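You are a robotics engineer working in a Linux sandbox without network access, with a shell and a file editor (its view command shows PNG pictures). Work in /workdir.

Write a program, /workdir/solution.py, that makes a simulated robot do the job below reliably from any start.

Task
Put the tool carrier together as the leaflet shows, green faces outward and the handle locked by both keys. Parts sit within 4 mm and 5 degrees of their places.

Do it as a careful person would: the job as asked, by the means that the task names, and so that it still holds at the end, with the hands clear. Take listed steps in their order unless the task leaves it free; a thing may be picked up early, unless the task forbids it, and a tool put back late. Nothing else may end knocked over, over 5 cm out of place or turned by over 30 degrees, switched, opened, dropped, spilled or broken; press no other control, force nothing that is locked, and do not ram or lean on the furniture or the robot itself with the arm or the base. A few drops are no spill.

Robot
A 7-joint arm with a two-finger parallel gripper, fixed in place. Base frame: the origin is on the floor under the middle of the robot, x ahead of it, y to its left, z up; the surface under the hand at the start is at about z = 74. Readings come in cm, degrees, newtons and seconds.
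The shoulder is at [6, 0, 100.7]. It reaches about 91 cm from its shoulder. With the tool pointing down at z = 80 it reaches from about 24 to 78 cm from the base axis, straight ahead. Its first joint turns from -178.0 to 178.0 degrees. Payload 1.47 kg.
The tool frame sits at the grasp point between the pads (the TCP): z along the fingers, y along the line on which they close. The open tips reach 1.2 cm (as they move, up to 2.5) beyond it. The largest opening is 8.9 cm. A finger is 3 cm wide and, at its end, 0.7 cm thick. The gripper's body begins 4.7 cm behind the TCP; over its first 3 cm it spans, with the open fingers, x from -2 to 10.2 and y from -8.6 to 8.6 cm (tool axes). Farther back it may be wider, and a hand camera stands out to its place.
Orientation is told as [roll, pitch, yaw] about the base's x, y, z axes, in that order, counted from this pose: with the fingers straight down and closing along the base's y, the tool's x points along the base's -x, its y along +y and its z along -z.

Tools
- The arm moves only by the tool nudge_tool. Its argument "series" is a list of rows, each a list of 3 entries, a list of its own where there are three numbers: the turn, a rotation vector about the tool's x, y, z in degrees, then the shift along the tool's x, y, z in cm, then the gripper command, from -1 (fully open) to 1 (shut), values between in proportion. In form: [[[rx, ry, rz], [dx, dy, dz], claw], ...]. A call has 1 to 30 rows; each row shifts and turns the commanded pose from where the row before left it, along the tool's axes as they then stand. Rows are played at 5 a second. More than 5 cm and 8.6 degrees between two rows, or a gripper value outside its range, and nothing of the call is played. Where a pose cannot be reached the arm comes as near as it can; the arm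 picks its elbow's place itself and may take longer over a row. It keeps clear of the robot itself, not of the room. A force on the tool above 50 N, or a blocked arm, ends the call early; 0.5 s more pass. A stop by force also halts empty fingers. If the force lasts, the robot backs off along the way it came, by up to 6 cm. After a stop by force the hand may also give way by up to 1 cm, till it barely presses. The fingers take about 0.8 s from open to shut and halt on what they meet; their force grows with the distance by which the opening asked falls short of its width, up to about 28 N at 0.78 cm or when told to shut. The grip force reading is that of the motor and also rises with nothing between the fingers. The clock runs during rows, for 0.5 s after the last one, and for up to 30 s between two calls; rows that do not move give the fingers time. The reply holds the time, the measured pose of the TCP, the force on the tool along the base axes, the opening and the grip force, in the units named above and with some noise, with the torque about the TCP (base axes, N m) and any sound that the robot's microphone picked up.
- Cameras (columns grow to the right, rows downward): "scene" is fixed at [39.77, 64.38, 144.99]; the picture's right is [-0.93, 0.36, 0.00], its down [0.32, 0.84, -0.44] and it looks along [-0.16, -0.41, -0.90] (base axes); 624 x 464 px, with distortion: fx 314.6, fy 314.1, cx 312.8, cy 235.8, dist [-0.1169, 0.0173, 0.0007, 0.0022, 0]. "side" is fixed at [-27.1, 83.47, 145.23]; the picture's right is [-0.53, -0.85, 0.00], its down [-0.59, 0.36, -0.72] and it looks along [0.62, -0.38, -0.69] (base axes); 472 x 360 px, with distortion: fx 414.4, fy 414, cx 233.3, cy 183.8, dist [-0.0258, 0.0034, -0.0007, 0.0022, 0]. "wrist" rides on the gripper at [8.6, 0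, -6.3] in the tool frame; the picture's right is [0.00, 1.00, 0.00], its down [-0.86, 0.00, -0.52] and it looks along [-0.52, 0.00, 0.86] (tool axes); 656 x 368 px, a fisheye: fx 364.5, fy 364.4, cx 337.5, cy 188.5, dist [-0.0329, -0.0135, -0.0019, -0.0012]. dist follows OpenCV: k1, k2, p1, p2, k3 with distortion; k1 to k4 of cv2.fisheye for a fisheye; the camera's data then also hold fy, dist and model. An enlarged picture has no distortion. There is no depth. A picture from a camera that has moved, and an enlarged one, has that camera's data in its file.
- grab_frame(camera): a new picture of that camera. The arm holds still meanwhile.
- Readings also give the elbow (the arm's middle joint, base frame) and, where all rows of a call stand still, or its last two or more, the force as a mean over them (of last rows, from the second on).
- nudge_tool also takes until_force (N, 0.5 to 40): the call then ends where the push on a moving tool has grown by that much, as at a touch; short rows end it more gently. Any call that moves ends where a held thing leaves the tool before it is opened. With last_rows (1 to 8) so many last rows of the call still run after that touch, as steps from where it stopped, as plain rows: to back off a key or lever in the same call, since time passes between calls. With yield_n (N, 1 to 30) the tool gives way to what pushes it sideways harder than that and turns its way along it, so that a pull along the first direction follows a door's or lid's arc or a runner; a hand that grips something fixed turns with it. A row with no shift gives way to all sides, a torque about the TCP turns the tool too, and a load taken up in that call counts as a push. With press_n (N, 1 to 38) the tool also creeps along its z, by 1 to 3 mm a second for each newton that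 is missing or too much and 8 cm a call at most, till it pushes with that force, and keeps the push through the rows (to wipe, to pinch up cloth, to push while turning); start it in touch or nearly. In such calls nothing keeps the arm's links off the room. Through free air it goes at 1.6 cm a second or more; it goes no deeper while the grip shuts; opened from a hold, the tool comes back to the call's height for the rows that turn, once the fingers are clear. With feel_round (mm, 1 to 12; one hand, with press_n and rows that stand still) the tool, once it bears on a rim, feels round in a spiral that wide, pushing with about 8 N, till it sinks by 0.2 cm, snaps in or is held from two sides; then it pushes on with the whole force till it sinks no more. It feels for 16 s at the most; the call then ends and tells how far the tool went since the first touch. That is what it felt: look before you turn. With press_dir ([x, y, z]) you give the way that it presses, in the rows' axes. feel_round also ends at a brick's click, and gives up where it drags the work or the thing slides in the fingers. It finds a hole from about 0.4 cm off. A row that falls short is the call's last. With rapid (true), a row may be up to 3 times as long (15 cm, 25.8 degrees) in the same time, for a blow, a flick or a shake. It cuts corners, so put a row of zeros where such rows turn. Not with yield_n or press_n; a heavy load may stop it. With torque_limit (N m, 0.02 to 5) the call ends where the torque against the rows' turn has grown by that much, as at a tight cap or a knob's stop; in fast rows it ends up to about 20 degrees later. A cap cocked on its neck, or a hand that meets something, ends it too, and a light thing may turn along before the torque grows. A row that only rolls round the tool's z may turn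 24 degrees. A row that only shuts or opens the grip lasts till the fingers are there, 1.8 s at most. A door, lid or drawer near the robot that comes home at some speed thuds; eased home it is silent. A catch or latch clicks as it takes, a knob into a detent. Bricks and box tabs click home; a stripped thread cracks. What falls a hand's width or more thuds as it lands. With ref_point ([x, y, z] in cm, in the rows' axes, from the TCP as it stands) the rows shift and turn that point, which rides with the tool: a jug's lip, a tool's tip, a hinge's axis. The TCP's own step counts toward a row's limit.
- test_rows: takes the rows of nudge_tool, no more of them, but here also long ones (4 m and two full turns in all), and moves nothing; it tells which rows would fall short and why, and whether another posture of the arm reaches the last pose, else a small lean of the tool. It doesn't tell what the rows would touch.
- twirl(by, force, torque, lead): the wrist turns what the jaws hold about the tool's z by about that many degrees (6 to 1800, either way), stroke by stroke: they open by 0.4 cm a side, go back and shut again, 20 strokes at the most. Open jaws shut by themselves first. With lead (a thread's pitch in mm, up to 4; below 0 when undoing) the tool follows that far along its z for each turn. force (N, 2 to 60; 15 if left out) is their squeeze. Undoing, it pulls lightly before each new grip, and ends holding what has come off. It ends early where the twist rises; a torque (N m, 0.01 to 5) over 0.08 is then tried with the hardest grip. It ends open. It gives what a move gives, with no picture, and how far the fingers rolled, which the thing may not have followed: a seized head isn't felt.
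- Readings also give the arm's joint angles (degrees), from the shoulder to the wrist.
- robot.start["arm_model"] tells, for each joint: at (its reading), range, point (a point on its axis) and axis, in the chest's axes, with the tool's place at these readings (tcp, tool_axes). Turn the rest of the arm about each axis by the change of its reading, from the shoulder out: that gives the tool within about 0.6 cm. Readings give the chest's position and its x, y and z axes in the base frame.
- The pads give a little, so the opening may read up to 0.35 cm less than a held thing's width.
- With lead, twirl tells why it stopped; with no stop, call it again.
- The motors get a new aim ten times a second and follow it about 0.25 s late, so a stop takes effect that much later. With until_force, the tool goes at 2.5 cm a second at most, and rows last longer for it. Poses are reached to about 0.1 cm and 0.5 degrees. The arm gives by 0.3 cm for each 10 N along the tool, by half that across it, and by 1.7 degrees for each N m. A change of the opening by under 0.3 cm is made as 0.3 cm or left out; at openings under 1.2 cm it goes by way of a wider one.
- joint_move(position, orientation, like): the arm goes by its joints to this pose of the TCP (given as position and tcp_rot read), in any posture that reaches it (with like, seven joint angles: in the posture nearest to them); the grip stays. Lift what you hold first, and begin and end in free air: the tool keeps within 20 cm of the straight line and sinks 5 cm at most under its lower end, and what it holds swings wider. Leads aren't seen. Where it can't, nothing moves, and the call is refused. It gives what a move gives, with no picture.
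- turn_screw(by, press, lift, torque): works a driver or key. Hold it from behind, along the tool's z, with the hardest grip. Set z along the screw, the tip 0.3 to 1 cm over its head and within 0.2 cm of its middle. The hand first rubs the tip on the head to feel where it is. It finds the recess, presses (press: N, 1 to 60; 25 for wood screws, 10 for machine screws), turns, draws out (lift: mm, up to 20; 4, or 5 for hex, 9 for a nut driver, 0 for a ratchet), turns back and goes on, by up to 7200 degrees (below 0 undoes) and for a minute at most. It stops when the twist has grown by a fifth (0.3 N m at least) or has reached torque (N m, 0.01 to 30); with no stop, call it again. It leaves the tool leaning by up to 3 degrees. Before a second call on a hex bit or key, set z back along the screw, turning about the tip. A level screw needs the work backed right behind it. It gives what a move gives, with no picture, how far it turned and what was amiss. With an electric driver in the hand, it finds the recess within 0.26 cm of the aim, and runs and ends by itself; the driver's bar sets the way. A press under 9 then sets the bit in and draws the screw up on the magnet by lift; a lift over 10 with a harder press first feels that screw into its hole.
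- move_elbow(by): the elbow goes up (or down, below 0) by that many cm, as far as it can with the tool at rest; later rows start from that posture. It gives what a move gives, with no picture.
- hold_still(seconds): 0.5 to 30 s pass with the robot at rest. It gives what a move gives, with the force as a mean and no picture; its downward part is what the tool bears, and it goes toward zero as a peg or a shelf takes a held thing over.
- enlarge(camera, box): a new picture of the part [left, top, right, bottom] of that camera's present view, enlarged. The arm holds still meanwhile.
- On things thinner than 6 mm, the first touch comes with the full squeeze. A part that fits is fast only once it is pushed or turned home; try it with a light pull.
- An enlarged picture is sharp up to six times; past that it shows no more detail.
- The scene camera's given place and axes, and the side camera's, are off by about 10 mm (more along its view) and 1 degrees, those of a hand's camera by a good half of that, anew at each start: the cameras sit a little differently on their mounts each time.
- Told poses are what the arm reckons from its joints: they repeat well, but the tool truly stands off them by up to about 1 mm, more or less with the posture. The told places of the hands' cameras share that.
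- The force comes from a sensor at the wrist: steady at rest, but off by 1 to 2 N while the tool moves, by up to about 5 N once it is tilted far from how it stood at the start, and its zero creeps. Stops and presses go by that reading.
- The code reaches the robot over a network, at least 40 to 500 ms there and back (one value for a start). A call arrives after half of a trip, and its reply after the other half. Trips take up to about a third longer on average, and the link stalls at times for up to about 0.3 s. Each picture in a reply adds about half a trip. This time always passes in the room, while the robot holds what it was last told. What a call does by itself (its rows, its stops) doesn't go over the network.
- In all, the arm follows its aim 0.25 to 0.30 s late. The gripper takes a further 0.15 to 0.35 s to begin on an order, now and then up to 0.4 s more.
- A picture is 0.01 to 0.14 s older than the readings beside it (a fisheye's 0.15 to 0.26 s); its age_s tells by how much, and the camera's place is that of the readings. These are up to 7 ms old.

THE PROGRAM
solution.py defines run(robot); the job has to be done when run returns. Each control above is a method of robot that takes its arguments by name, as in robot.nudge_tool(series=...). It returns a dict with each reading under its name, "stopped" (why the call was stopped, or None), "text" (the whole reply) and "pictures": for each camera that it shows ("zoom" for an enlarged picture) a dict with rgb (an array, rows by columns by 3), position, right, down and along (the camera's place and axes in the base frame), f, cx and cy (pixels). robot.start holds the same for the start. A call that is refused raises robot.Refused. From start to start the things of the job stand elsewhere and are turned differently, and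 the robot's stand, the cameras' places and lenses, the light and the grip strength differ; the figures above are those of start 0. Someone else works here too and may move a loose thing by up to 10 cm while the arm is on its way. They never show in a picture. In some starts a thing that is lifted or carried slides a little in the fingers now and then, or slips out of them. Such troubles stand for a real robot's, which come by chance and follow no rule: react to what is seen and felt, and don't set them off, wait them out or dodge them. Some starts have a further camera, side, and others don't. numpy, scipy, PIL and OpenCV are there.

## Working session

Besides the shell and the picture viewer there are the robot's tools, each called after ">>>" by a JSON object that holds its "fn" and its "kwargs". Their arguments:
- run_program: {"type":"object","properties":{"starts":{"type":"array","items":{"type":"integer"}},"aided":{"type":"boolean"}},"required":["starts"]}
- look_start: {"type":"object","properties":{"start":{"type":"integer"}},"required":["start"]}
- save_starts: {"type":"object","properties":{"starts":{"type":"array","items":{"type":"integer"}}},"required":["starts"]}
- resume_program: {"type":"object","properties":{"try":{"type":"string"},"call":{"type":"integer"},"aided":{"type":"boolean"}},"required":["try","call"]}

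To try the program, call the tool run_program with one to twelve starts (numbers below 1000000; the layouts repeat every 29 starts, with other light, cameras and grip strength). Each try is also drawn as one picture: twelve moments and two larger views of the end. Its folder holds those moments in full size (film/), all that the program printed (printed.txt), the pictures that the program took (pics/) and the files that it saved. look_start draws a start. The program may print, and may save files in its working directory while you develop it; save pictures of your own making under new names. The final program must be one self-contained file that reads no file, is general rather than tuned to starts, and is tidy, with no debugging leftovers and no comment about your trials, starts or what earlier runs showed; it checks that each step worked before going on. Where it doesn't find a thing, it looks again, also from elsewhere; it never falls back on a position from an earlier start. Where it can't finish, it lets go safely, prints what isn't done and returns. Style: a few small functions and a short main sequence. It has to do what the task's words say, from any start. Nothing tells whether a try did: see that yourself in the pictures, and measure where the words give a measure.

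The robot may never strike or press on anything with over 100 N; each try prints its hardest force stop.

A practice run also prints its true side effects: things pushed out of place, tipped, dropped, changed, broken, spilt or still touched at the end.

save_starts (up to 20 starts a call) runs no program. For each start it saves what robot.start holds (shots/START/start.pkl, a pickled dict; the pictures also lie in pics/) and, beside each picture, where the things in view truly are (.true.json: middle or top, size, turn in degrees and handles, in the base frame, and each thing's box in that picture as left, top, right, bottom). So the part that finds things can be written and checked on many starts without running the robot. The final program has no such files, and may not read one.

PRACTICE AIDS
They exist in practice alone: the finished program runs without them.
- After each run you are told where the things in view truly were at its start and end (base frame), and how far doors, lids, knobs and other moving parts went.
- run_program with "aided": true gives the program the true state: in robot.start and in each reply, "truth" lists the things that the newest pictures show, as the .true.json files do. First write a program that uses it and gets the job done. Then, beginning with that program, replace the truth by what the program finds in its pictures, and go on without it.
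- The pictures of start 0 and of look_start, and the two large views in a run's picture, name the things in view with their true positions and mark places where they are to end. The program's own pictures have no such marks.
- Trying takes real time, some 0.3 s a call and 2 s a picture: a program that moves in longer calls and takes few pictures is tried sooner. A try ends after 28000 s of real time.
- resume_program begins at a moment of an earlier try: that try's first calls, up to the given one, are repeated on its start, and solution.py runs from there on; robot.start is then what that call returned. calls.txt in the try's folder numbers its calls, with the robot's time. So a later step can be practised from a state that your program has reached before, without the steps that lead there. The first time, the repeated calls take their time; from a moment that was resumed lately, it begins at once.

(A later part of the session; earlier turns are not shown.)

```bash
cd /workdir; cat src/50_plan.py
```

```text
# ---------------------------------------------------------------- planning

ROOM = 0.3

# The leaflet's steps: the part, and its place in the carrier's frame.
STEPS = ([("end", shift(9.3 * s) @ turn(z=90 * s)) for s in (-1, 1)]
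         + [("slat", shift(0, y, 1.2)) for y in (0, -3.0, 3.0)]
         + [("side", shift(0, -5.235)), ("side", shift(0, 5.235) @ REVERSED)]
         + [("divider", shift(x, 0, 2.6) @ turn(z=90)) for x in (-3.4, 3.4)]
         + [("bit holder", shift(0, 0, 5.2)), ("handle bar", shift(0, 0, 11.7))]
         + [("key", shift(x, 0, 10.65) @ turn(z=90)) for x in (-10.46, 10.46)])

# Per shape: its thickness, the height of the finger tips on it, and the offsets and pitches to choose from.
GRIPS = {END: (1.4, 11.0, [0], [0, 10, 20, 30, 40, -10, -20]),
         SLAT: (3.0, 0.3, [-4.65], [-11]),
         SIDE: (1.2, 3.15, [0, 1, -1, 5.5, -5.5], [0, 10, 20, 30, -10]),
         DIVIDER: (0.8, 1.65, [-2.0, -2.4, 2.0, 2.4], [25, 30, 35, -25, -30]),
         HOLDER: (2.4, 0.25, [-0.8, -0.5, -1.2], [10, 5, 15, 20]),
         BAR: (1.8, 0.25, [-2.7], [40, 45, 30, 20, 10, 0]),
         KEY: (0.8, 4.5, [0], [0, 8, -8])}
# For a part that lies anyhow: the axis to grip across, the axis to choose a spot along, and these spots.
HOLDS = {END: [(1, 0, [0])], KEY: [(0, 2, [4.4]), (1, 2, [4.4]), (2, 0, [0])],
         **{shape: [(1, 0, spots), (2, 0, spots)] for shape, spots in (
             (SLAT, [0, 3, -3, 5, -5]), (SIDE, [0, 2, -2, 5, -5]), (DIVIDER, [2.9, -2.9]), (HOLDER, [0, 1.2, -1.2]),
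             (BAR, [0, 3, -3, 6, -6]))}}
# How much higher a standing part may be gripped where something lies next to it.
RAISED = {SIDE: [0, 1.4], DIVIDER: [0, 0.9]}
PRONG = 0.93
# How far the bar is from its place when it sets out, and when it balances in the first end.
SLIDE, BALANCE = 23.6, 9.3

# A way to take a part: the tool's pose in the part's frame, how the fingers come down, and how the place is turned.
Grip = namedtuple("Grip", "cost pose thickness opening lean flip")


def standing_grips(shape, tips):
    """Rows of a cost, a tool pose in the part's frame and the thickness between the fingers."""
    width, low, offsets, pitches = GRIPS[shape]
    for rise, offset, pitch, flip in product(RAISED.get(shape, [0]), offsets, pitches, (SAME, REVERSED)):
        height = (tips or low + rise) + 1.55 * abs(np.sin(np.radians(pitch)))
        yield (3 * rise + 0.02 * abs(offset - offsets[0]) + (0.03 if shape is BAR else 0.004) * abs(pitch - pitches[0]),
               shift(z=height) @ flip @ DOWN @ shift(offset) @ turn(y=pitch) @ shift(z=-tip_depth(width)), width)


def prong_grips():
    """A flat end is too wide for the jaws; it is taken by a prong, with one finger in the notch beside that."""
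    for x, face, pitch, flip in product((-6.335, 6.335), (SAME, REVERSED), (20, 12), (SAME, REVERSED)):
        corner = face @ shift(x, -0.1, 6.6) @ turn(x=-90) @ turn(z=-90) @ turn(y=pitch)
        yield 0, corner @ shift(-1.55) @ flip @ DOWN @ shift(z=-tip_depth(PRONG)), PRONG


@lru_cache(None)
def any_grips(shape):
    """The same for a part that lies anyhow."""
    rows = list(prong_grips()) if shape is END else []
    for (across, long, spots), sign in product(HOLDS[shape], (1, -1)):
        frame, (x, y) = np.eye(4), np.eye(3)[[long, across]]
        frame[:3, :3] = np.c_[x, sign * y, np.cross(x, sign * y)]
        points = apply(inv(frame), shape.edges[:, 0])
        pitches = (0, 15, -15, 30, -30, 38, -38, 45, -45, 52, -52)
        for spot, rise, pitch, flip in product(spots, (0, 0.25, 0.5), pitches, (SAME, REVERSED)):
            heights, corner = points[abs(points[:, 0] - spot) < 3, 2], 1.55 * np.sin(np.radians(pitch))
            low = heights.min() + rise + (GRIPS[shape][1] if frame[2, 2] else 0.17)
            if heights.max() - low > (0.6 if pitch else 0.35):
                tips = shift(spot - corner, 0, low + abs(corner)) @ turn(y=pitch) @ flip @ DOWN
                along, _, depth = apply(inv(tips), points).T
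                between = points[(abs(along) < 1.55) & (depth < 0), 1]
                width = np.ptp(between)
                rows.append((0.15 * abs(abs(spot) - spots[0]) + 3 * rise,
                             frame @ shift(y=between.min() + width / 2) @ tips @ shift(z=-tip_depth(width)), width))
    return rows


def lean_of(pose, grip):
    return np.degrees(np.arccos(np.clip(-pose[2, :3] @ grip[:3, 2], -1, 1)))


def lands(shape, grip, place):
    """Whether a part held like this can be put down as at place: with the fingers beside it and the hand above it."""
    return lean_of(place, grip) < (80 if shape is END else 55) and abs(place[2, :3] @ grip[:3, 1]) < 0.2


def grips(shape, pose, place, tips=None):
    """The grips by which a part can go from lying as at pose to lying as at place."""
    if upright(pose) and upright(place):
        return list(standing_grips(shape, tips))
    rows = []
    for cost, grip, width in any_grips(shape):
        leans, askew = np.array([lean_of(pose, grip), lean_of(place, grip)]), abs(pose[2, :3] @ grip[:3, 1])
        if leans[0] < 55 and askew < 0.65 and lands(shape, grip, place):
            rows.append((cost + 0.4 * ((leans / 45) ** 2).sum() + 2 * askew, grip, width))
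    return rows


def by_tail(grip):
    """The bar's second grip: farther back, where it stays outside of the end, and deeper."""
    return shift(9.2 * np.sign(grip[0, 3]), 0, -0.35 - 1.55 * abs(grip[2, 0])) @ grip


def clearance(solid, pose, points):
    near = points[abs(points - apply(pose, solid.middle)).max(1) < solid.size.max() / 2 + 6]
    return solid.distances(apply(inv(pose), near)).min(initial=5.0)


def hand_room(tool, width, points):
    """How far the hand and the wrist stay from the points, and the camera from the table."""
    wrist = norm(points - wrist_joint(tool), axis=1).min(initial=11.0) - 6
    camera = (tool @ CAMERA)[2, 3] - TABLE - 3
    return min(wrist, camera, clearance(gripper(round(width, 1)), tool, points))


def strain(tool, width, points, wanted):
    """0 for a tool pose with all the room it wants; 10 or more for one that will not do."""
    spare, (roll, sideways, outward) = spare_reach(tool), polar(tool)[3:]
    if spare < 0.4 or abs(roll) > 166 or np.hypot(sideways, outward) > 60 and abs(outward) > 35:
        return 20.0
    room, lowest = hand_room(tool, width, points), apply(tool, gripper(round(width, 1)).corners)[:, 2].min()
    awkward = 0.3 * ramp(spare, 4, 0) + 0.6 * ramp(outward, -25, -45)
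    return 10.0 * (room < 0.08 or lowest < TABLE + 0.08) + max(0, 1 - room / wanted) + awkward


def leaned(tool, angle):
    return shift(z=0.03 * abs(angle)) @ tool @ shift(z=1) @ turn(x=angle) @ shift(z=-1)


def ways_to_take(part, place, points, tips=None):
    """The grips for a move, each with the cost of getting it, the cheapest first."""
    ways = []
    for cost, grip, width in grips(part.shape, part.pose, place, tips):
        leans = (0, 4, -4, 8, -8) if spare_reach(part.pose @ grip) < 1 or part.shape is END else (0,)
        openings = [min(width + extra, FULL_OPEN) for extra in ((0.57,) if width == PRONG else (2.0, 0.9))]
        taking = min((strain(leaned(part.pose @ grip, lean), opening, points, 2.0) + 0.1 * (openings[0] - opening)
                      + 0.05 * abs(lean), opening, lean) for opening in openings for lean in leans)
        cost += 3 * sum(np.dot(gap(part.pose @ grip, tool), [1, 0.05]) < 1.2 for tool in part.failed_grips)
        ways.append(Grip(cost + taking[0], grip, width, *taking[1:], SAME))
    return sorted(ways, key=lambda way: way.cost)


def best_grip(part, place, points, ways=None):
    """The grip that suits both ends of a move best."""
    best = Grip(np.inf, *[None] * 5)
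    for way in ways_to_take(part, place, points) if ways is None else ways:
        tools = [way.pose]
        if part.shape is BAR and place[2, 3] > TABLE + 5 and upright(place):
            tools = [shift(SLIDE * np.sign(way.pose[0, 3])) @ way.pose, by_tail(way.pose)]
        for flip in (SAME, REVERSED) if upright(place) and part.shape not in LOPSIDED else (SAME,):
            if way.cost < best.cost:
                cost = way.cost + sum(strain(place @ flip @ tool, way.thickness + 0.5, points, 0.7) for tool in tools)
                best = min(best, way._replace(cost=cost, flip=flip), key=lambda option: option.cost)
    return best


def within_reach(tool):
    """The pose, drawn towards the shoulder as far as the arm needs it."""
    inward = shift(*0.5 * unit((SHOULDER - tool[:3, 3]) * [1, 1, 0]))
    while spare_reach(tool) < 0.4 and polar(tool)[1] > 45:
        tool = inward @ tool
    return tool


def route(start, goal, width, points, held=None):
    """Legs that go up, round and down, as low as is safe."""
    options = []
    for rise in range(0, 30, 3):
        height = max(start[2, 3], goal[2, 3]) + rise
        a, b = (within_reach(shift(z=height - T[2, 3]) @ T) for T in (start, goal))
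        legs = [line(start, a), sweep(a, b), line(b, goal)]
        room = min(hand_room(tool, width, points) for tool in legs[1])
        if held:
            hanging = inv(start) @ shift(z=-2) @ held.pose
            room = min([room] + [clearance(held.shape, tool @ hanging, points) for tool in legs[1]])
        options.append((min(room, 1.5) - 0.01 * rise, legs))
        if room > 1.5:
            break
    return max(options, key=lambda option: option[0])[1]


def distance_map(points):
    """How far each cell of the table lies from the nearest point."""
    cells = np.rint((points[:, :2] - GRID[0, 0]) / CELL).astype(int)
    free = np.ones(GRID.shape[:2], bool)
    free[tuple(cells[((cells >= 0) & (cells < free.shape)).all(1)].T)] = False
    return ndimage.distance_transform_edt(free) * CELL


def table_spots(length, width):
    """Poses all over the table in front of the arm, and the cells that a rectangle covers at each."""
    poses = np.array([around(bearing, radius, TABLE) @ turn(z=yaw) for radius in np.arange(32, 64, 1.5)
                      for bearing in np.arange(-50, 95, 85 / radius) for yaw in range(0, 180, 10)])
    area = np.array(list(product(np.linspace(-0.5, 0.5, 13) * length, np.linspace(-0.5, 0.5, 8) * width, [0], [1])))
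    cells = np.rint(((poses[:, :2] @ area.T).transpose(0, 2, 1) - GRID[0, 0]) / CELL).astype(np.int16)
    return poses, (cells[..., 0], cells[..., 1])


def spread_out(poses, cost, count):
    """The numbers of the cheapest poses that are not much alike."""
    cost, chosen = cost.copy(), []
    for _ in range(count):
        k = cost.argmin()
        chosen.append(k)
        turned = np.degrees(np.arccos(np.clip(abs(poses[:, :2, 0] @ poses[k, :2, 0]), 0, 1)))
        cost[norm(poses[:, :2, 3] - poses[k, :2, 3], axis=1) + turned / 5 < 5.5] = np.inf
    return chosen


def clouds(parts, *more):
    return np.vstack([part.cloud() for part in parts] + list(more))


def end_order(site, parts, clutter):
    """The cost of the best way to stand the ends up at the site, which end goes first, and the site turned to suit."""
    options = []
    for ends, flip in product(permutations([p for p in parts if p.shape is END]), (SAME, REVERSED)):
        rest = [p for p in parts if p.shape is not END]
        first, second = (end.at(site @ flip @ place) for end, (_, place) in zip(ends, STEPS))
        cost = 10 * (clearance(END, first.pose, ends[1].cloud()) < 1)
        cost += best_grip(ends[0], first.pose, clouds(rest + [ends[1]], clutter)).cost
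        cost += best_grip(ends[1], second.pose, clouds(rest + [first], clutter)).cost
        options.append((cost, ends[0], site @ flip))
    return min(options, key=lambda option: option[0])


def later_cost(site, parts, clutter):
    """How awkward the remaining parts are to fetch once the ends stand at the site."""
    ends = [Part("end", END, site @ place) for _, place in STEPS[:2]]
    cost = 0
    for part in parts:
        places = [place for name, place in STEPS if name == part.name]
        if places and part.shape is not END and upright(part.pose):
            others = [p for p in parts if p is not part and p.shape is not END and ORDER[p.name] >= ORDER[part.name]]
            cost += min(best_grip(part, site @ place, clouds(ends + others, clutter)).cost for place in places[:1])
    return cost


ORDER = {name: k for k, (name, _) in enumerate(STEPS + [("stand", None)])}


def in_the_way(site, parts):
    """The parts that lie where the carrier is to stand; upright ends are the carrier's own beginning."""
    return [p for p in parts if p.shape is not STAND and not (p.shape is END and upright(p.pose))
            and (abs(apply(inv(site), p.cloud())[:, :2]) < [12.2, 7.6]).all(1).any()]


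def choose_site(parts, clutter, bare):
    """Where to build: on bare table, with room round it and for the bar, and few parts to clear away."""
    poses, cells = table_spots(22.8, 13.6)
    fixed = distance_map(clouds([p for p in parts if p.shape not in (END, SLAT, HOLDER)]))[cells].min(1)
    edge = bare[cells].min(1)
    cost = 100.0 * (np.minimum(fixed, edge) < 1.2) + 2 * ramp(fixed, 6, 1) + 1.5 * ramp(edge, 5, 1)
    for part in parts:
        if part.shape in (SLAT, HOLDER):
            apart = distance_map(part.cloud())[cells].min(1)
            cost += np.where(apart < 1.2, 2.0, ramp(apart, 4, 1))
    outward = poses[:, :2, 3] - SHOULDER[:2]
    cost += 0.03 * abs(norm(outward, axis=1) - 48) + 4 * ramp(abs((unit(outward) * poses[:, :2, 0]).sum(1)), 0.4, 1)
    options = []
    for k in spread_out(poses, cost, 8):
        if not options or cost[k] + 5 < min(option[0] for option in options):
            left = [p for p in parts if p not in in_the_way(poses[k], parts)]
            options.append((cost[k] + later_cost(poses[k], left, clutter), poses[k], left))
            note("site", cost[k], options[-1][0], poses[k][:2, 3], heading(poses[k][:, 0]), len(parts) - len(left))
    ranked = [(total, *end_order(site, left, clutter)) for total, site, left in sorted(options, key=lambda o: o[0])[:3]]
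    note("ends", [(round(r[0], 1), round(r[1], 1)) for r in ranked])
    return min(ranked, key=lambda r: r[0] + r[1])[2:]


def next_rests(part):
    """Rows of a cost and a way to put a part down: upright, else on end, from where it can be stood up, else flat."""
    flat = [(7, T) for T in LYING[2:]]
    if part.shape is KEY:
        return flat + [(9, ON_END[0]), (9, ON_END[1])]
    if upright(part.pose) or part.shape is END:
        return [(0, SAME)] + flat * (not upright(part.pose))
    level = abs(part.pose[2, :3]).max() > 0.999
    return [(0, SAME)] + [(3, T) for T in ON_END if level] + flat + [(7, LYING[1])]


def choose_parking(part, site, others, clutter, bare, held=None):
    """A row of cost, place and grip: a free spot at which the hand can put a part down and take it again for its next move."""
    carrier = apply(site, np.array(list(product(range(-12, 13), range(-7, 8), range(0, 16, 3))), float))
    free, points = np.minimum(distance_map(clouds(others, carrier)), bare - 1), clouds(others, clutter, carrier)
    best = np.inf, None, None
    for extra, rotation in next_rests(part):
        rest = resting(part.shape, rotation)
        ways = [held._replace(cost=0)] if held else ways_to_take(part, rest, clouds(others, clutter))
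        ways = [way for way in ways if way.cost < 10 and lands(part.shape, way.pose, rest)]
        if not ways or extra + ways[0].cost > best[0]:
            continue
        size = np.ptp(apply(rest, part.shape.corners), axis=0)
        poses, cells = table_spots(*size[:2])
        cost = extra + 10 * ramp(free[cells].min(1), 5 + size[2] / 3, 0) + 0.04 * norm(poses[:, :3, 3] - part.middle(), axis=1)
        onward = SAME if upright(rest) or upward(rest)[0] or part.shape in (KEY, END) else ON_END[0]
        for k, flip in product(spread_out(poses, cost, 30 if part.shape is END else 12), (SAME, REVERSED)[:2 - (upright(rest) and part.shape not in LOPSIDED)]):
            place = poses[k] @ flip @ rest
            grip = best_grip(part, place, points, ways)
            if grip.cost < 10 and cost[k] + grip.cost < best[0]:
                again = ways_to_take(part.at(place), onward, points)[0].cost
                best = min(best, (cost[k] + grip.cost + again, place @ grip.flip, grip), key=lambda row: row[0])
    note("parking", part.name, best[0])
    return best


def lying_on(part, parts):
    """The parts that rest on this one."""
    def depth(other, rise):
        raised = shift(z=rise) @ part.pose
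        return min(clearance(part.shape, raised, other.cloud()), clearance(other.shape, other.pose, part.at(raised).cloud()))

    return [p for p in parts if p is not part and depth(p, 0.6) < min(depth(p, 0) - 0.2, -0.15)]


def blocking(part, movable, fixed):
    """The movable parts that keep the hand from the best grip that the fixed points allow."""
    ways = [way for _, rest in next_rests(part) for way in ways_to_take(part, rest, fixed) if way.cost < 10]
    options = [[p for p in movable if p is not part and hand_room(part.pose @ way.pose, way.opening, p.cloud()) < 0.1]
               for way in sorted(ways, key=lambda way: way.cost)[:20]]
    return min(options, key=len, default=[])


def push_paths(part):
    """Rows of a cost, the pose of the shut fingers behind a part, and the way that they push it."""
    for angle, yaw, lean in product(range(0, 360, 15), range(0, 360, 90), (0, 30)):
        frame = shift(*part.middle()[:2], TABLE) @ turn(z=angle)
        depth, width = (0.75, 1.55) if yaw % 180 else (1.55, 0.75)
        ahead = apply(inv(frame), part.cloud())
        ahead = ahead[abs(ahead[:, 1]) < width]
        rear = ahead[:, 0].min()
        top = ahead[ahead[:, 0] < rear + 0.8, 2].max()
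        outward = turn(z=heading(part.middle() - SHOULDER))
        tool = outward @ turn(y=-lean) @ inv(outward) @ turn(z=angle + yaw) @ DOWN @ shift(z=-tip_depth(0))
        sink = apply(tool, gripper(0).pieces[0])[:, 2].min()
        for height in {0.2, max(0.2, top - 0.55)} if top > 0.6 else ():
            yield lean / 15 + 0.2 * height, shift(*apply(frame, np.array([rear - depth - 1.0, 0, height - sink]))) @ tool, frame[:3, 0]


def choose_push(part, movable, fixed, bare):
    """The pose from which the shut fingers push a part, and the shift that takes it from its neighbours and into reach."""
    points, cloud = clouds(movable, fixed), part.cloud()
    free = np.minimum(distance_map(points), 4) - 4 * ramp(abs(norm(GRID - SHOULDER[:2], axis=2) - 50), 12, 40)
    options = []

    def runs_into(things, move):
        return clearance(part.shape, shift(*move) @ part.pose, things) < min(0, clearance(part.shape, part.pose, things)) - 0.25

    for cost, tool, way in push_paths(part):
        worst = strain(tool, 0, np.vstack([points, cloud]), 1.0)
        for length in range(1, 10):
            worst = max(worst, strain(shift(*(length + 1) * way) @ tool, 0, points, 1.0), 3.0 * runs_into(points, length * way))
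            if worst >= 10 or runs_into(fixed, length * way):
                break
            cells = voxels(cloud + length * way)[:2]
            gain = free[cells].mean() + min(bare[cells].min(), 2)
            options.append((cost + worst + 0.1 * length - 3 * gain, tool, (length + 1) * way))
    return min(options, key=lambda option: option[0], default=[None] * 3)[1:]
```

```bash
cd /workdir; sed -n 1,360p src/60_work.py
```

```text
# ---------------------------------------------------------------- handling

TOUR = ([(bearing, 69, 0, 31) for bearing in range(90, -60, -20)] + [(b, 46, -90, 14) for b in (-35, 0, 35, 70)]
        + [(b, 50, 90, 14) for b in (75, 45, 15, -15)])
PADS = np.array([0, 0, 1.5])
AS_TAKEN = np.array([0.08, 0.05, 0.03, 0.1, 0.25, 0.1])
IN_SLOT = np.array([0.1, 0.1, 0.03, 1.0, 0.3, 0.5])
PLAY = {END: [0.3, 0.3, 0.01, 0.2, 0.02, 2], SLAT: [0.2, 0.2, 0.01, 0.05, 0.02, 1], SIDE: [0.2, 0.2, 0.02, 0.4, 0.05, 1],
        DIVIDER: [0.1, 0.1, 0.02, 0.4, 0.1, 1], HOLDER: [0.1, 0.2, 0.02, 0.2, 0.1, 1], BAR: [0.3, 0.1, 0.05, 0.4, 0.1, 0.5],
        KEY: [0.1, 0.1, 0.05, 1, 1, 2]}
AS_ONE = np.array([0.3, 0.3, 0.02, 0.03, 0.03, 0.6])


class Bench:
    """The arm, and what is known of the things on the table."""

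    def __init__(self, robot):
        self.arm = Arm(robot)
        self.mount = np.eye(4)
        self.parts, self.built, self.lost = [], [], []
        self.clutter, self.bare, self.site = np.zeros((0, 3)), None, shift(z=TABLE)
        self.backdrop = Backdrop((), np.zeros(GRID.shape[:2], bool))
        self.held = self.grip = self.as_taken = self.in_hand = self.taken_from = None

    def loose(self, name=None):
        return [p for p in self.parts if p not in self.built and name in (None, p.name)]

    def movable(self):
        return [p for p in self.loose() if p.shape is not STAND]

    def fixed(self):
        return clouds([p for p in self.parts if p not in self.movable()], self.clutter)

    def others(self, part):
        return [p for p in self.parts if p is not part]

    def points(self, without=None):
        return clouds([p for p in self.parts + self.lost if p not in (self.held, without)], self.clutter)

    def lose(self, part, why):
        """The trouble of a part that has to be sought anew."""
        if part not in self.built:
            self.parts.remove(part)
            self.lost.append(part)
        return Trouble(f"the {part.name} {why}")

    def moved(self, stopped=None):
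        """Lets the held part follow the hand; a slip or a stop is a trouble."""
        part = self.held
        if part and self.arm.opening < 0.8 * self.grip.thickness - 0.45:
            self.held, part.pose = None, self.arm.pose @ self.in_hand
            part.pose[2, 3] += TABLE - part.cloud()[:, 2].min()
            raise self.lose(part, "slipped out of the fingers")
        if part:
            part.pose = self.arm.pose @ self.in_hand
        if stopped:
            raise Trouble(stopped)

    def rise(self):
        """Takes the hand high above everything."""
        self.moved(self.arm.go(within_reach(shift(z=max(0, 110 - self.arm.pose[2, 3])) @ self.arm.pose)))

    def travel(self, goal, width=None):
        """Goes up, round and down. Where the arm gets stuck or twisted on the way, it is straightened first."""
        for most in (90 if self.held else 55, 180, 180):
            legs = route(self.arm.pose, goal, self.arm.opening, self.points(), self.held)
            self.moved(self.arm.play([pose for leg in legs for pose in leg + [leg[-1]] * 2], width, rest=0))
            if np.dot(gap(self.arm.pose, goal), [1, 0.2]) < 2 and self.arm.drift() < most:
                return
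            note("  unwind", self.arm.reply["joint angles"], gap(self.arm.pose, goal))
            self.rise()
            self.arm.straighten()
            self.moved()
        raise Trouble("the arm did not get there")

    def view(self, width=380):
        view = View(self.arm.picture(width), self.arm.opening, self.mount)
        keep_view(self, view)  # dev
        return view

    def view_of(self, spot, roll, pitch, height):
        self.travel(within_reach(aimed(spot, roll, pitch, height)))
        if self.arm.drift() > 30:
            self.arm.straighten()
        return self.view(460)


def check_carrier(bench, views):
    """Drops from the built parts those that are no longer in their place, and all that came after them."""
    if bench.built:
        near = facing_views(bench.built[0], views)
        refit(bench.built, carrier_frame(bench), AS_ONE, [2.4, 2.4, 0, 0, 0, 8], near, bench.parts)
        settle([([p], p.pose, PLAY[p.shape]) for p in bench.built], near, bench.parts)
        note("carrier", [round(edge_share(p, near, bench.parts), 2) for p in bench.built])
        for step, part in enumerate(bench.built):
            if (part.shape is not SLAT or len(bench.built) < 7) and edge_share(part, near, bench.parts) < 0.4:
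                del bench.built[step:]


def close_views(bench, attempt):
    """Views from all round of the spots where parts were lost."""
    spots = []
    for part in reversed(bench.lost):
        if part.shape in missing(bench.parts) and all(norm(part.middle() - spot) > 14 for spot in spots):
            spots.append(np.r_[part.middle()[:2], TABLE + 1])
    return tuple(bench.view_of(spot, roll + 13 * attempt % 30, pitch, 30) for spot in spots[:2]
                 for roll, pitch in ((-130, 10), (-70, 15), (-15, 30), (-15, -5), (40, 15), (100, 10)))


def seek(bench, views, new, attempt):
    """After a trouble: checks the parts that newly seem to stand on the table, and looks closely for those still missing."""
    for part in new:
        bench.parts.remove(part)
        if not in_backdrop(part, views, bench.backdrop):
            bench.parts.append(turned_right(part, views, bench.parts, bench.backdrop))
    close = close_views(bench, attempt)
    keep_close(bench, close)  # dev
    find_fallen(views + close, bench.parts, bench.lost, bench.backdrop)


def take_stock(bench, attempt):
    """Tours the table with the wrist camera and finds the kit; each attempt has other viewpoints."""
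    bench.rise()
    bench.arm.jaws(FULL_OPEN)
    views = tuple(bench.view_of(around(bearing - 7 * attempt % 11, radius, TABLE)[:3, 3], roll, pitch, 47)
                  for bearing, radius, roll, pitch in TOUR)
    keep_tour(bench, views)  # dev
    bench.mount, spots = mount_from_spots(views)
    for view in views:
        view.set_mount(bench.mount)
    check_carrier(bench, views)
    for part in [p for p in bench.loose() if not confirmed(p, views, bench.parts, 0.4 if p.in_stand() else 0.6)]:
        bench.lose(part, "is gone")
    known = list(bench.parts)
    find_standing(views, bench.parts)
    if attempt:
        seek(bench, views, [p for p in bench.parts if p not in known], attempt)
    for part in (p for p in bench.parts if p not in known):
        part.failed_grips = [tool for p in bench.lost if p.shape is part.shape for tool in p.failed_grips]
    bench.lost = [p for p in bench.lost if p.shape in missing(bench.parts)]
    bench.mount = mount_from_edges(views, bench.parts, bench.mount)
    bench.clutter, bench.bare = surroundings(views, bench.parts, spots)
    bench.backdrop = Backdrop(bench.backdrop.views or views * (not missing(bench.parts)), bench.backdrop.bare | (bench.bare > 0))
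    note_stock(bench)  # dev
    if bench.built:
        inspect(bench)
    elif attempt == 0 and missing(bench.parts):
        raise Trouble("not all parts were found")


def check_there(bench, part, views):
    note("  there", part.name, edge_share(part, views, bench.parts))
    snapshot(bench, "sight")
    if edge_share(part, views, bench.parts) < 0.45:
        raise bench.lose(part, "is not where it was")


def sight(bench, part):
    """Measures a part from where the hand is."""
    views = [bench.view()]
    before = part.pose  # dev
    if part.in_stand():
        stand = [p for p in bench.loose() if p.shape is STAND or p.in_stand()]
        settle([(stand, part.pose, AS_ONE), ([part], part.pose, IN_SLOT)], views, bench.parts)
    else:
        settle([([part], shift(*part.middle()), ON_TABLE)], views, bench.parts)
    note("  sight", part.name, untwist(inv(before) @ part.pose))
    check_there(bench, part, views)


def grasp(bench, part, grip):
    """Closes the fingers, which turn and centre the part between them."""
    arm = bench.arm
    arm.jaws(0)
    note("  grip", arm.opening, grip.thickness, arm.force)
    if abs(arm.opening - grip.thickness + 0.1) > 0.28 + 0.07 * grip.thickness:
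        arm.jaws(grip.opening)
        part.failed_grips.append(arm.pose)
        raise bench.lose(part, "is not in the fingers")
    off = untwist(inv(arm.pose) @ part.pose @ grip.pose) * [1, 0, 1, 0, 1, 0]
    bench.held, bench.grip, bench.taken_from = part, grip, part.pose
    bench.in_hand = bench.as_taken = twist(off) @ inv(grip.pose)


def backed_off(tool, part, distance):
    """The tool pose this far from a part: along the height of an upright one, else along the fingers."""
    return shift(*distance * part.pose[:3, 2]) @ tool if upright(part.pose) else tool @ shift(z=-distance)


def take(bench, part, grip):
    """Comes down on a part, looking at it twice on the way, and grips it."""
    arm, tool = bench.arm, leaned(part.pose @ grip.pose, grip.lean)
    depth = 3.5
    if upright(part.pose):
        depth = part.cloud()[:, 2].max() - (tool @ shift(z=tip_depth(grip.opening)))[2, 3] + 1.55 * abs(tool[2, 0])
    bench.travel(within_reach(backed_off(tool, part, depth + 5)), grip.opening)
    sight(bench, part)
    tool = leaned(part.pose @ grip.pose, grip.lean)
    bench.moved(arm.go(backed_off(tool, part, depth + 0.5), 1.5))
    check_there(bench, part, [bench.view()])
    if arm.go(tool, 0.5, until_force=6) and gap(arm.pose, tool)[0] > 0.3:
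        part.failed_grips.append(tool)
        raise bench.lose(part, "is in the way of the fingers")
    grasp(bench, part, grip)


def pick(bench, part, grip):
    """Takes a part and lifts it clear."""
    note("pick", part.name, grip.cost, grip.pose[:3, 3], part.pose[2, :3], grip.opening, grip.lean, polar(part.pose @ grip.pose))
    take(bench, part, grip)
    way = part.pose[:3, 2] if upright(part.pose) else np.array([0, 0, 1])
    bench.moved(bench.arm.go(within_reach(shift(*2.5 * way) @ bench.arm.pose), 0.7))


def measure(bench, margin=15):
    """Measures how the held part sits in the fingers, and where the carrier stands as seen from here.

    A slat or the bar shows too few edges to follow a slide in the fingers. Gives how well the view bears the part out.
    """
    part, views = bench.held, [bench.view()]
    part.pose = bench.arm.pose @ bench.as_taken
    before, ref = bench.as_taken, bench.built[0].pose if bench.built else np.eye(4)  # dev
    pads = shift(*apply(bench.arm.pose, PADS)) @ turn(z=heading(bench.arm.pose[:, 1]) - 90)
    slack = AS_TAKEN * [1, 1, 1, 1, 1 if upright(bench.taken_from) else 8, 1]
    if part.shape in (SLAT, BAR):
        settle([([part], pads, slack)], views, bench.parts)
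    else:
        slide = 1.5 if part.shape in LOPSIDED else 0.6
        refit([part], pads, slack, [0.5 * (part.shape is not KEY), 0, slide, 0, 8, 0], views, bench.parts, 0.2 - slide, margin)
    if bench.built:
        refit(bench.built, carrier_frame(bench), AS_ONE, [3.0 if part.shape is BAR else 0.8, 0.8, 0, 0, 0, 2.5], views, bench.parts)
    bench.in_hand = inv(bench.arm.pose) @ part.pose
    note("  measure", likeness(part, views, bench.parts), untwist(inv(pads) @ part.pose @ inv(bench.arm.pose @ before) @ pads), "carrier", untwist(inv(bench.site) @ bench.built[0].pose @ inv(ref) @ bench.site) if bench.built else "")
    snapshot(bench, "measure")
    return likeness(part, views, bench.parts)


def bring(bench, pose, step=3.5, **guard):
    """Moves the held part to a pose."""
    bench.moved(bench.arm.go(pose @ inv(bench.in_hand), step, **guard))


def wriggle(bench, pose, sway):
    """Sways the held part from side to side while easing it down."""
    moves = [pose[:3, :3] @ [sway * np.sin(6 * np.pi * t), sway * np.sin(4 * np.pi * t), -0.35 * t]
             for t in np.arange(1, 25) / 24]
    bench.arm.play([shift(*move) @ bench.arm.pose for move in moves], until_force=9)
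    bench.moved()
    note("  wriggle", untwist(inv(pose) @ bench.held.pose), bench.arm.force)


def lower(bench, pose, step=0.15, sways=(0.12, 0.22)):
    """Lowers the held part to a pose, wriggling it where it catches; gives the height by which it falls short."""
    for sway in (*sways, None):
        bench.arm.go(pose @ inv(bench.in_hand), step, until_force=3)
        bench.moved()
        short = bench.held.pose[2, 3] - pose[2, 3]
        note("  lower", untwist(inv(pose) @ bench.held.pose), bench.arm.force)
        if short < 0.3 or sway is None:
            return short
        wriggle(bench, pose, sway)


def let_go(bench, rise):
    arm, part = bench.arm, bench.held
    if upward(part.pose)[0]:
        # A part that stands on end topples at the least jerk.
        for width in arm.opening + np.array([-0.17, 0.17, 0.55]):
            arm.jaws(width)
    arm.jaws(min(bench.grip.opening, bench.grip.thickness + (0.6 if upright(bench.taken_from) else 1.2)))
    bench.held = None
    bench.moved(arm.go(backed_off(arm.pose, part, 2), 0.7, rest=0))
    bench.moved(arm.go(within_reach(backed_off(arm.pose, part, rise)), 1.5))


def set_down(bench, place):
    """Puts the held part down on the table, or in the stand."""
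    slot = 1.5 * bench.held.at(place).in_stand()
    bench.travel(shift(z=4.5) @ place @ inv(bench.in_hand))
    measure(bench)
    bring(bench, shift(z=1.5 + slot) @ place, 0.5, until_force=8)
    bring(bench, shift(z=0.8 + slot) @ place)
    if lower(bench, shift(z=-0.1) @ place, sways=(0.12, 0.22) if slot else ()) > 1.2:
        raise Trouble(f"the {bench.held.name} did not come down")
    bench.held.pose = place
    let_go(bench, 3)


def withdraw(bench):
    """Draws the held part out of the carrier, or the empty hand away. A bar that is half in is left balanced."""
    arm, part = bench.arm, bench.held
    if part and part.shape is BAR and upright(bench.taken_from) and abs(part.pose[2, 3] - seat(bench, len(bench.built))[2, 3]) < 1:
        back = np.sign(bench.grip.pose[0, 3]) * part.pose[:3, 0]
        short = (part.middle() - carrier_frame(bench)[:3, 3]) @ back
        half_in = abs(bench.grip.pose[0, 3]) > BALANCE
        if short < SLIDE + 1:
            bench.moved(arm.go(shift(*((BALANCE if half_in else SLIDE + 1) - short) * back) @ arm.pose, 0.5))
        if half_in:
            let_go(bench, 1)
    bench.moved(arm.go(within_reach(shift(z=4.5) @ arm.pose), 0.5))


def parking(bench, part, held=None):
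    """A place for a part and the grip to take it there; None for both if the hand has no room."""
    return choose_parking(part, carrier_frame(bench), bench.others(bench.held or part), bench.clutter, bench.bare, held)[1:]


def spare_place(bench):
    """Where the held part can wait: a key in the stand, anything else on the table."""
    part = bench.held.at(bench.taken_from)
    if part.shape is KEY and upright(part.pose):
        holes = [p.pose @ flip for p in stand_contents(bench.parts) if p.shape is KEY for flip in (SAME, REVERSED)]
        return min(holes, key=lambda hole: gap(hole, part.pose) @ np.array([1, 0.02]))
    place = parking(bench, part, bench.grip)[0]
    return part.pose if place is None else place


def free_hand(bench):
    """Puts a held part aside, or else down where it is, and takes the hand away."""
    with suppress(Trouble):
        withdraw(bench)
        if bench.held:
            set_down(bench, spare_place(bench))
    with suppress(Trouble):
        if bench.held:
            bench.arm.go(shift(z=TABLE - bench.held.cloud()[:, 2].min() - 1) @ bench.arm.pose, 0.4, until_force=3)
            let_go(bench, 5)


def push(bench, part):
    """Pushes a part that cannot be gripped aside with the shut fingers."""
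    arm = bench.arm
    tool, way = choose_push(part, [p for p in bench.movable() if p is not part], bench.fixed(), bench.bare)
    if tool is None:
        raise Trouble(f"the {part.name} cannot be got at")
    note("push", part.name, tool[:3, 3], way, polar(tool))
    above = shift(z=part.cloud()[:, 2].max() - tool[2, 3] + 6)
    bench.travel(within_reach(above @ tool), 0)
    if not arm.go(tool, 0.4, until_force=4):
        arm.go(shift(*way) @ tool, 0.3, until_force=6)
    note("  pushed", arm.pose[:3, 3], arm.force)
    part.pose = shift(*(arm.pose - tool)[:2, 3]) @ part.pose
    arm.go(shift(*-0.7 * unit(way)) @ arm.pose, rest=0)
    arm.go(within_reach(above @ arm.pose), 1)
    raise bench.lose(part, "had to be pushed free")


def tidy(bench, part, waiting=()):
    """One move towards having a part stand free: it is parked, or else what hems it in is, or else it is dragged."""
    hemming = lying_on(part, bench.movable())
    if not hemming:
        place, grip = parking(bench, part)
        if grip:
            pick(bench, part, grip)
            return set_down(bench, place)
        hemming = blocking(part, bench.movable(), bench.fixed())
    note("hemmed", part.name, [p.name for p in hemming])
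    for other in hemming:
        if other not in waiting:
            return tidy(bench, other, (*waiting, part))
```

```bash
cd /workdir; sed -n 360,720p src/60_work.py
```

```text
            return tidy(bench, other, (*waiting, part))
    push(bench, part)


def fetch(bench, parts, place, tips=None):
    """Lifts the handiest of these parts so that it can go to the place, after turning and freeing it if need be."""
    parts = in_the_way(carrier_frame(bench), parts) or parts
    for _ in range(10):
        options = []
        for part in parts:
            if (upright(part.pose) or part.shape is KEY) and not lying_on(part, bench.movable()):
                ways = [way for way in ways_to_take(part, place, bench.points(part), tips) if way.cost < 10]
                options.append((best_grip(part, place, bench.points(part), ways), part))
        grip, part = min(options, key=lambda option: option[0].cost, default=(None, None))
        if grip and grip.cost < (np.inf if upright(part.pose) else 10):
            pick(bench, part, grip)
            return part
        tidy(bench, min(parts, key=lambda p: len(lying_on(p, bench.movable())) - abs(upward(p.pose)[0]) / 2))
    raise Trouble(f"the {parts[0].name} cannot be got at")


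def survey(bench, angles=((-35, 10), (35, 28))):
    """Measures each part of the carrier from these rolls and pitches of the hand; gives the views."""
    spot = carrier_frame(bench)[:3, 3] + [0, 0, 5]
    views = [bench.view_of(spot, roll, pitch, 31) for roll, pitch in angles]
    before = [p.pose for p in bench.built]  # dev
    refit(bench.built, carrier_frame(bench), AS_ONE, [2.4, 1.6, 0, 0, 0, 6], views, bench.parts)
    settle([([p], p.pose, PLAY[p.shape]) for p in bench.built], views, bench.parts)
    note_inspect(bench, views, before)  # dev
    snapshot(bench, "inspect")
    return views


def sits_right(bench, views):
    """Whether the views show the latest part down in its seat."""
    part = bench.built[-1]
    if part.shape is not END:
        refit([part], shift(*part.middle()) @ turn(z=heading(part.pose[:, 0])), np.array(PLAY[part.shape]),
              [0, 0.8, 0.8, 0, 4, 0], views, bench.parts, drift=0.6)
    return likeness(part, views, bench.parts) > 0.4 and seated(bench, len(bench.built) - 1)


def inspect(bench):
    """Checks the latest part; if that seems amiss, it looks again from elsewhere."""
    latest, expected = bench.built[-1], inv(bench.built[0].pose) @ bench.built[-1].pose
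    views = survey(bench)
    if not sits_right(bench, views):
        latest.pose = bench.built[0].pose @ expected
        if not sits_right(bench, views + survey(bench, ((-75, 20), (0, 15), (75, 20)))):
            bench.built.pop()
            raise Trouble(f"the {latest.name} does not sit in its place")


# ---------------------------------------------------------------- the steps

def spanning(a, b, height):
    """The level frame midway between two points whose x axis runs from the first to the second."""
    return shift(*(a + b)[:2] / 2, height) @ turn(z=heading(b - a))


def carrier_frame(bench):
    if len(bench.built) < 2:
        return bench.built[0].pose @ inv(STEPS[0][1]) if bench.built else bench.site
    first, second = bench.built[:2]
    return spanning(first.point(), second.point(), first.pose[2, 3])


def seat(bench, step):
    """Where a step's part belongs, going by the parts that are to hold it."""
    (name, place), built = STEPS[step], bench.built
    x, y, z = place[:3, 3]
    height = carrier_frame(bench)[2, 3] + z if built else TABLE
    if name == "side":
        return spanning(built[0].point(-y, 0, 3.2), built[1].point(y, 0, 3.2), height) @ (SAME if y < 0 else REVERSED)
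    if name == "divider":
        return spanning(built[5].point(x, 0, 6.4), built[6].point(-x, 0, 6.4), height)
    if name == "bit holder":
        return spanning(built[7].point(z=3.5), built[8].point(z=3.5), height)
    if name == "handle bar":
        return spanning(built[0].point(z=12.8), built[1].point(z=12.8), height)
    if name == "key":
        bar, end = built[10], built[int(x > 0)]
        slot = bar.point(x * np.sign(bar.pose[:3, 0] @ carrier_frame(bench)[:3, 0]), 0, 2.2)
        return shift(*(slot + end.point(0, -1.16, 13.9))[:2] / 2, height) @ turn(z=heading(bar.pose[:, 0]) + 90)
    return carrier_frame(bench) @ place


def seated(bench, step):
    """Whether a step's part is down in its seat; ends and slats may still need a shift sideways."""
    part = bench.built[step]
    off = untwist(inv(seat(bench, step)) @ part.pose)[:3]
    tilt = np.degrees(np.arccos(min(1, part.pose[2, 2])))
    return abs(off[2]) < 0.3 and norm(off[:2]) < (1.0 if part.shape in (END, SLAT) else 0.35) and tilt < 4.5


def clear_site(bench, name):
    """Moves aside the parts that lie where the carrier is to stand, but for one of this name."""
    for _ in range(10):
        parts = in_the_way(carrier_frame(bench), bench.loose())
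        wanted = [p for p in parts if p.name == name][:1]
        if len(parts) == len(wanted):
            return
        tidy(bench, next(p for p in parts if p not in wanted))


def stand_end(bench, step):
    """Stands an end at the site, the second one a little wide to let the slats in."""
    ends = bench.loose("end")
    for end in ends * 4:
        if not upright(end.pose):
            tidy(bench, end)
    if step == 0:
        first, bench.site = choose_site(bench.parts, bench.clutter, bench.bare)
        ends = [first]
    clear_site(bench, "end")
    place = seat(bench, step) @ shift(y=-ROOM * step)
    part = fetch(bench, ends, place)
    set_down(bench, place)
    bench.built.append(part)


def push_slat(bench, side):
    """Pushes an outer slat in, with the shut fingers, where it leaves a side no room."""
    arm = bench.arm
    for limit in (4.56, 4.64):
        frame = carrier_frame(bench)
        edge = np.max(side * apply(inv(frame), clouds(bench.built[2:5]))[:, 1])
        note("push_slat", edge)
        if edge < limit:
            return
        inward = shift(*-1.62 * side * frame[:3, 1])
        options = [frame @ shift(0, 6.6 * side, 2.1 + tip_depth(0)) @ flip @ DOWN @ shift(x)
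                   for flip in (SAME, REVERSED) for x in (0, -1, -2, -3)]
        tool = min(options, key=lambda T: strain(T, 0, bench.points(), 1.0) + strain(inward @ T, 0, clouds(bench.built[:2]), 1.0))
        bench.travel(shift(z=8) @ tool, 0)
        bench.moved(arm.go(tool, 0.5, until_force=5))
        arm.go(inward @ tool, 0.15, until_force=5)
        bench.moved(arm.play(line(arm.pose, tool, 0.7) + line(tool, shift(z=8) @ tool)))
        survey(bench)


def true_end(bench, room, tolerance):
    """Shifts the second end until it stands square with the first and at the right distance."""
    arm, (first, second) = bench.arm, bench.built[:2]
    for _ in range(4):
        place = first.pose @ inv(STEPS[0][1]) @ STEPS[1][1] @ shift(y=-room)
        off = untwist(inv(place) @ second.pose)
        note("true_end", off)
        if abs(off[0]) < 1.5 * tolerance and abs(off[1]) + 0.08 * abs(off[5]) < tolerance:
            return
        grip = best_grip(second, place, bench.points(second))
        bench.travel(shift(z=5) @ second.pose @ grip.pose, grip.opening)
        bench.moved(arm.go(shift(z=1) @ second.pose @ grip.pose, 1.5))
        bench.moved(arm.go(second.pose @ grip.pose, 0.5))
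        grasp(bench, second, grip)
        bench.held = None
        arm.go(shift(z=0.15) @ place @ inv(bench.in_hand), 0.1)
        arm.go(shift(z=-0.05) @ place @ inv(bench.in_hand), 0.15, until_force=3)
        bench.held, second.pose = second, place
        let_go(bench, 3)
        for slat in bench.built[2:]:
            slat.pose = shift(*-(inv(carrier_frame(bench)) @ slat.pose)[0, 3] * carrier_frame(bench)[:3, 0]) @ slat.pose
        survey(bench)
    raise Trouble("the ends do not stand square")


# Per part, above its seat: the heights of two looks, the last just clear of its guides, and the height where they have it.
STAGES = {SLAT: (16.0, 2.2, 1.3), SIDE: (9.0, 3.5, 2.1), DIVIDER: (6.0, 4.15, 3.0), HOLDER: (3.0, 1.4, 0.5), KEY: (6.5, 3.4, 2.6)}


def insert(bench, step, flip, aside, above, margin):
    """Brings the held part down towards its seat, looking twice on the way; tells whether its guides have it."""
    high, low, guided = STAGES[bench.held.shape]
    past_end = shift(*0.3 * (bench.held.shape is KEY) * unit(STEPS[step][1][0, 3] * carrier_frame(bench)[:3, 0]))
    bench.travel(shift(z=high) @ aside @ seat(bench, step) @ flip @ inv(bench.in_hand))
    measure(bench, margin)
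    place = past_end @ aside @ seat(bench, step) @ flip
    bring(bench, shift(z=high - 0.5) @ place)
    if lower(bench, shift(z=low + 0.8) @ place, 0.5, sways=()) > 0.8:
        return False
    measure(bench, margin)
    place = aside @ seat(bench, step) @ flip
    bring(bench, shift(z=low + 0.4) @ place)
    bring(bench, shift(z=low) @ place)
    sways = () if bench.held.shape is SLAT else (0.12, 0.22, 0.35)
    return lower(bench, shift(z=above or -0.06) @ place, 0.15 if low > 2 else 0.08, sways) < guided


def press_home(bench, part):
    """Presses on the top of a part that was let go above its seat."""
    arm = bench.arm
    tool = part.pose @ ways_to_take(part, part.pose, bench.points(part), part.shape.size[2] - 0.1)[0].pose
    bench.travel(shift(z=4.5) @ tool, 0)
    arm.go(tool, 0.3, until_force=8)
    bench.moved(arm.go(shift(z=4.5) @ tool, 1.0))


def drop_in(bench, step):
    """Lowers a slat, side, divider, bit holder or key into its seat; an outer slat comes down wide and is moved in."""
    name, place = STEPS[step]
    outward = np.sign(place[1, 3]) * (name == "slat") * carrier_frame(bench)[:3, 1]
    tips, above = (0.75, 0.8) if outward.any() else (None, 0.0)
    part = fetch(bench, bench.loose(name), shift(z=above) @ seat(bench, step), tips)
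    flip = bench.grip.flip
    for margin in (15, 2):
        if insert(bench, step, flip, shift(*0.45 * outward), above, margin):
            break
        withdraw(bench)
    else:
        raise Trouble(f"the {name} did not go in")
    if outward.any():
        bring(bench, shift(z=bench.held.pose[2, 3] - seat(bench, step)[2, 3]) @ seat(bench, step) @ flip, 0.1)
    short = part.pose[2, 3] - seat(bench, step)[2, 3]
    part.pose = seat(bench, step) @ flip
    bench.built.append(part)
    let_go(bench, 3)
    if short > 0.25 and name != "slat":
        press_home(bench, part)


# Offsets of the bar's tip, sideways and upwards, that are tried in turn where it catches.
TIP_OFFSETS = ((0, 0), (0, 0.15), (0, -0.15), (0, 0.3), (0, -0.3))
# How far the bar is from its place when it enters the first hole, and the second.
MOUTHS = 22.0, 3.4


def slide_bar(bench, back, length, aside, gently):
    """Shifts the held bar aside and slides it on by this length; tells whether something holds it back."""
    arm, before = bench.arm, bench.arm.force
    aim = shift(*aside - back * (aside @ back + 0.12 * np.sign(length))) @ arm.aim
    goal = shift(*-back * (length + (aim - arm.pose)[:3, 3] @ back)) @ aim
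    stopped = arm.play([aim] + line(aim, goal, 0.1 if gently else 0.3), rest=3, until_force=2.2 if gently else 5)
    bench.moved()
    note("  slide", length, aside, "force", (arm.force - before) @ back, arm.force - before, bench.arm.reply["torque"], bool(stopped))
    return bool(stopped) or (arm.force - before) @ back > 1.2


def wobble_bar(bench, back, length):
    """Eases the held bar on by this length while its tip wanders round in the mouth of a hole."""
    pivot = shift(*bench.held.middle() + 6 * back) @ turn(z=heading(back))
    moves = [twist([-length * t, 0, 0, 0, 0.9 * np.sin(6 * np.pi * t), 0.9 * np.sin(8 * np.pi * t)]) for t in np.arange(1, 28) / 27]
    stopped = bench.arm.play([pivot @ move @ inv(pivot) @ bench.arm.pose for move in moves], rest=3, until_force=7)
    bench.moved()
    note("  wobble", length, bench.arm.force, bool(stopped))


def line_up(bench, home, short, offset, push):
    """Points the held bar along its way, about the first hole once it is in that; gives the shift that is left over."""
    bar, tail, (y, z) = bench.held, np.sign(bench.grip.pose[0, 3]), offset
    if short > MOUTHS[0] - 0.45:
        spot = np.array([-12 * tail, 0, 1.1])
        goal = apply(home, spot + [tail * short, y, z])
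    else:
        spot = np.array([tail * (BALANCE - short), 0, 1.1])
        goal = bar.point(*spot) + np.clip(0.04 * push, -0.2, 0.2)
        home = home @ turn(0, 6 * z * tail, -6 * y * tail)
    if short > MOUTHS[1] and max(norm(goal - bar.point(*spot)) / 0.15, gap(home, bar.pose)[1] / 0.45) > 1:
        bring(bench, shift(*goal - apply(home, spot)) @ home, 0.4, rest=3)
    return np.clip(goal - bar.point(*spot), -0.15, 0.15)


def feed_bar(bench, mouth, stops):
    """Slides the held bar from stop to stop; where it catches at the mouth of a hole, it is drawn back and tried aside."""
    arm, bar, tail = bench.arm, bench.held, np.sign(bench.grip.pose[0, 3])
    caught, catches, free = False, 0, arm.force
    for _ in range(24):
        if measure(bench) < 0.5 and caught and mouth == MOUTHS[0]:
            raise Trouble("the handle bar has slid in the fingers")
        home = seat(bench, len(bench.built))
        home = home @ (SAME if home[:3, 0] @ bar.pose[:3, 0] > 0 else REVERSED)
        back, short = tail * home[:3, 0], tail * (inv(home) @ bar.pose)[0, 3]
        if abs(short - stops[-1]) < 0.12:
            bar.pose = home @ shift(tail * short, 0, -0.04)
            return
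        if caught and -0.45 < short - mouth < 1.25:
            catches += 1
            if catches == 2 * len(TIP_OFFSETS):
                break
            if catches % 2:
                wobble_bar(bench, back, short - mouth + 1)
                continue
            slide_bar(bench, back, short - mouth - 1.3, np.zeros(3), False)
            short = mouth + 1.3
        stop = next((stop for stop in stops if stop < short - 0.3), stops[-1])
        note("  bar", short, stop, caught, catches, arm.force - free)
        aside = line_up(bench, home, short, TIP_OFFSETS[catches // 2], arm.force - free)
        free = arm.force if short > MOUTHS[0] else free
        caught = slide_bar(bench, back, tail * (inv(home) @ bar.pose)[0, 3] - stop, aside, short > mouth > stop)
    raise Trouble("the handle bar catches in a hole")


def tail_grip(bench, bar):
    """The best grip on the end of the bar that sticks out of the carrier."""
    out = (bar.middle() - carrier_frame(bench)[:3, 3]) @ bar.pose[:3, 0]
    options = [Grip(cost + sum(strain(bar.pose @ shift(x) @ by_tail(grip), 3.8, bench.points(bar), 0.7) for x in (0, -out)),
                    by_tail(grip), width, 3.8, 0, SAME) for cost, grip, width in standing_grips(BAR, None) if grip[0, 3] * out > 0]
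    return min(options, key=lambda option: option.cost)


def thread_bar(bench, step):
    """Feeds the bar into the first end until it balances there, then takes it by its tail and feeds it home."""
    bar = bench.loose("handle bar")[0]
    if abs(bar.middle()[2] - seat(bench, step)[2, 3] - 1.1) > 0.8 or not upright(bar.pose):
        fetch(bench, [bar], seat(bench, step))
        start = seat(bench, step) @ bench.grip.flip @ shift(np.sign(bench.grip.pose[0, 3]) * SLIDE)
        bench.travel(start @ inv(bench.in_hand))
        feed_bar(bench, MOUTHS[0], (21.3, 15.0, BALANCE))
        let_go(bench, 2)
    take(bench, bar, tail_grip(bench, bar))
    feed_bar(bench, MOUTHS[1], (4.7, 2.7, 1.3, 0.0))
    bench.built.append(bar)
    let_go(bench, 3)


def do_step(bench, step):
    """Does one step of the leaflet and checks it."""
    name = STEPS[step][0]
    if len(bench.loose(name)) < 1 + (step == 0):
        raise Trouble(f"the {name} was not found")
    if step > 1:
        clear_site(bench, name)
    if step == 2:
        true_end(bench, ROOM, 0.2)
    if step == 5:
        true_end(bench, 0.0, 0.13)
    if name == "side":
        push_slat(bench, np.sign(STEPS[step][1][1, 3]))
    {"end": stand_end, "handle bar": thread_bar}.get(name, drop_in)(bench, step)
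    inspect(bench)


PATIENCE = 20


def assemble(bench):
    """Goes through the leaflet; after a trouble it frees the hand, takes stock anew and carries on."""
    for attempt in range(PATIENCE):
        try:
            take_stock(bench, attempt)
            while len(bench.built) < len(STEPS):
                save(bench)  # dev
                do_step(bench, len(bench.built))
            return
        except Trouble as trouble:
            print(f"Step {len(bench.built) + 1}: {trouble}.")
            troubled(bench, trouble)  # dev
            free_hand(bench)


def run(robot):
    bench = Bench(robot)
    assemble(bench)
    left = [name for name, _ in STEPS[len(bench.built):]]
    print("Not done: " + ", ".join(left) if left else "The tool carrier is together and its handle is locked.")
```

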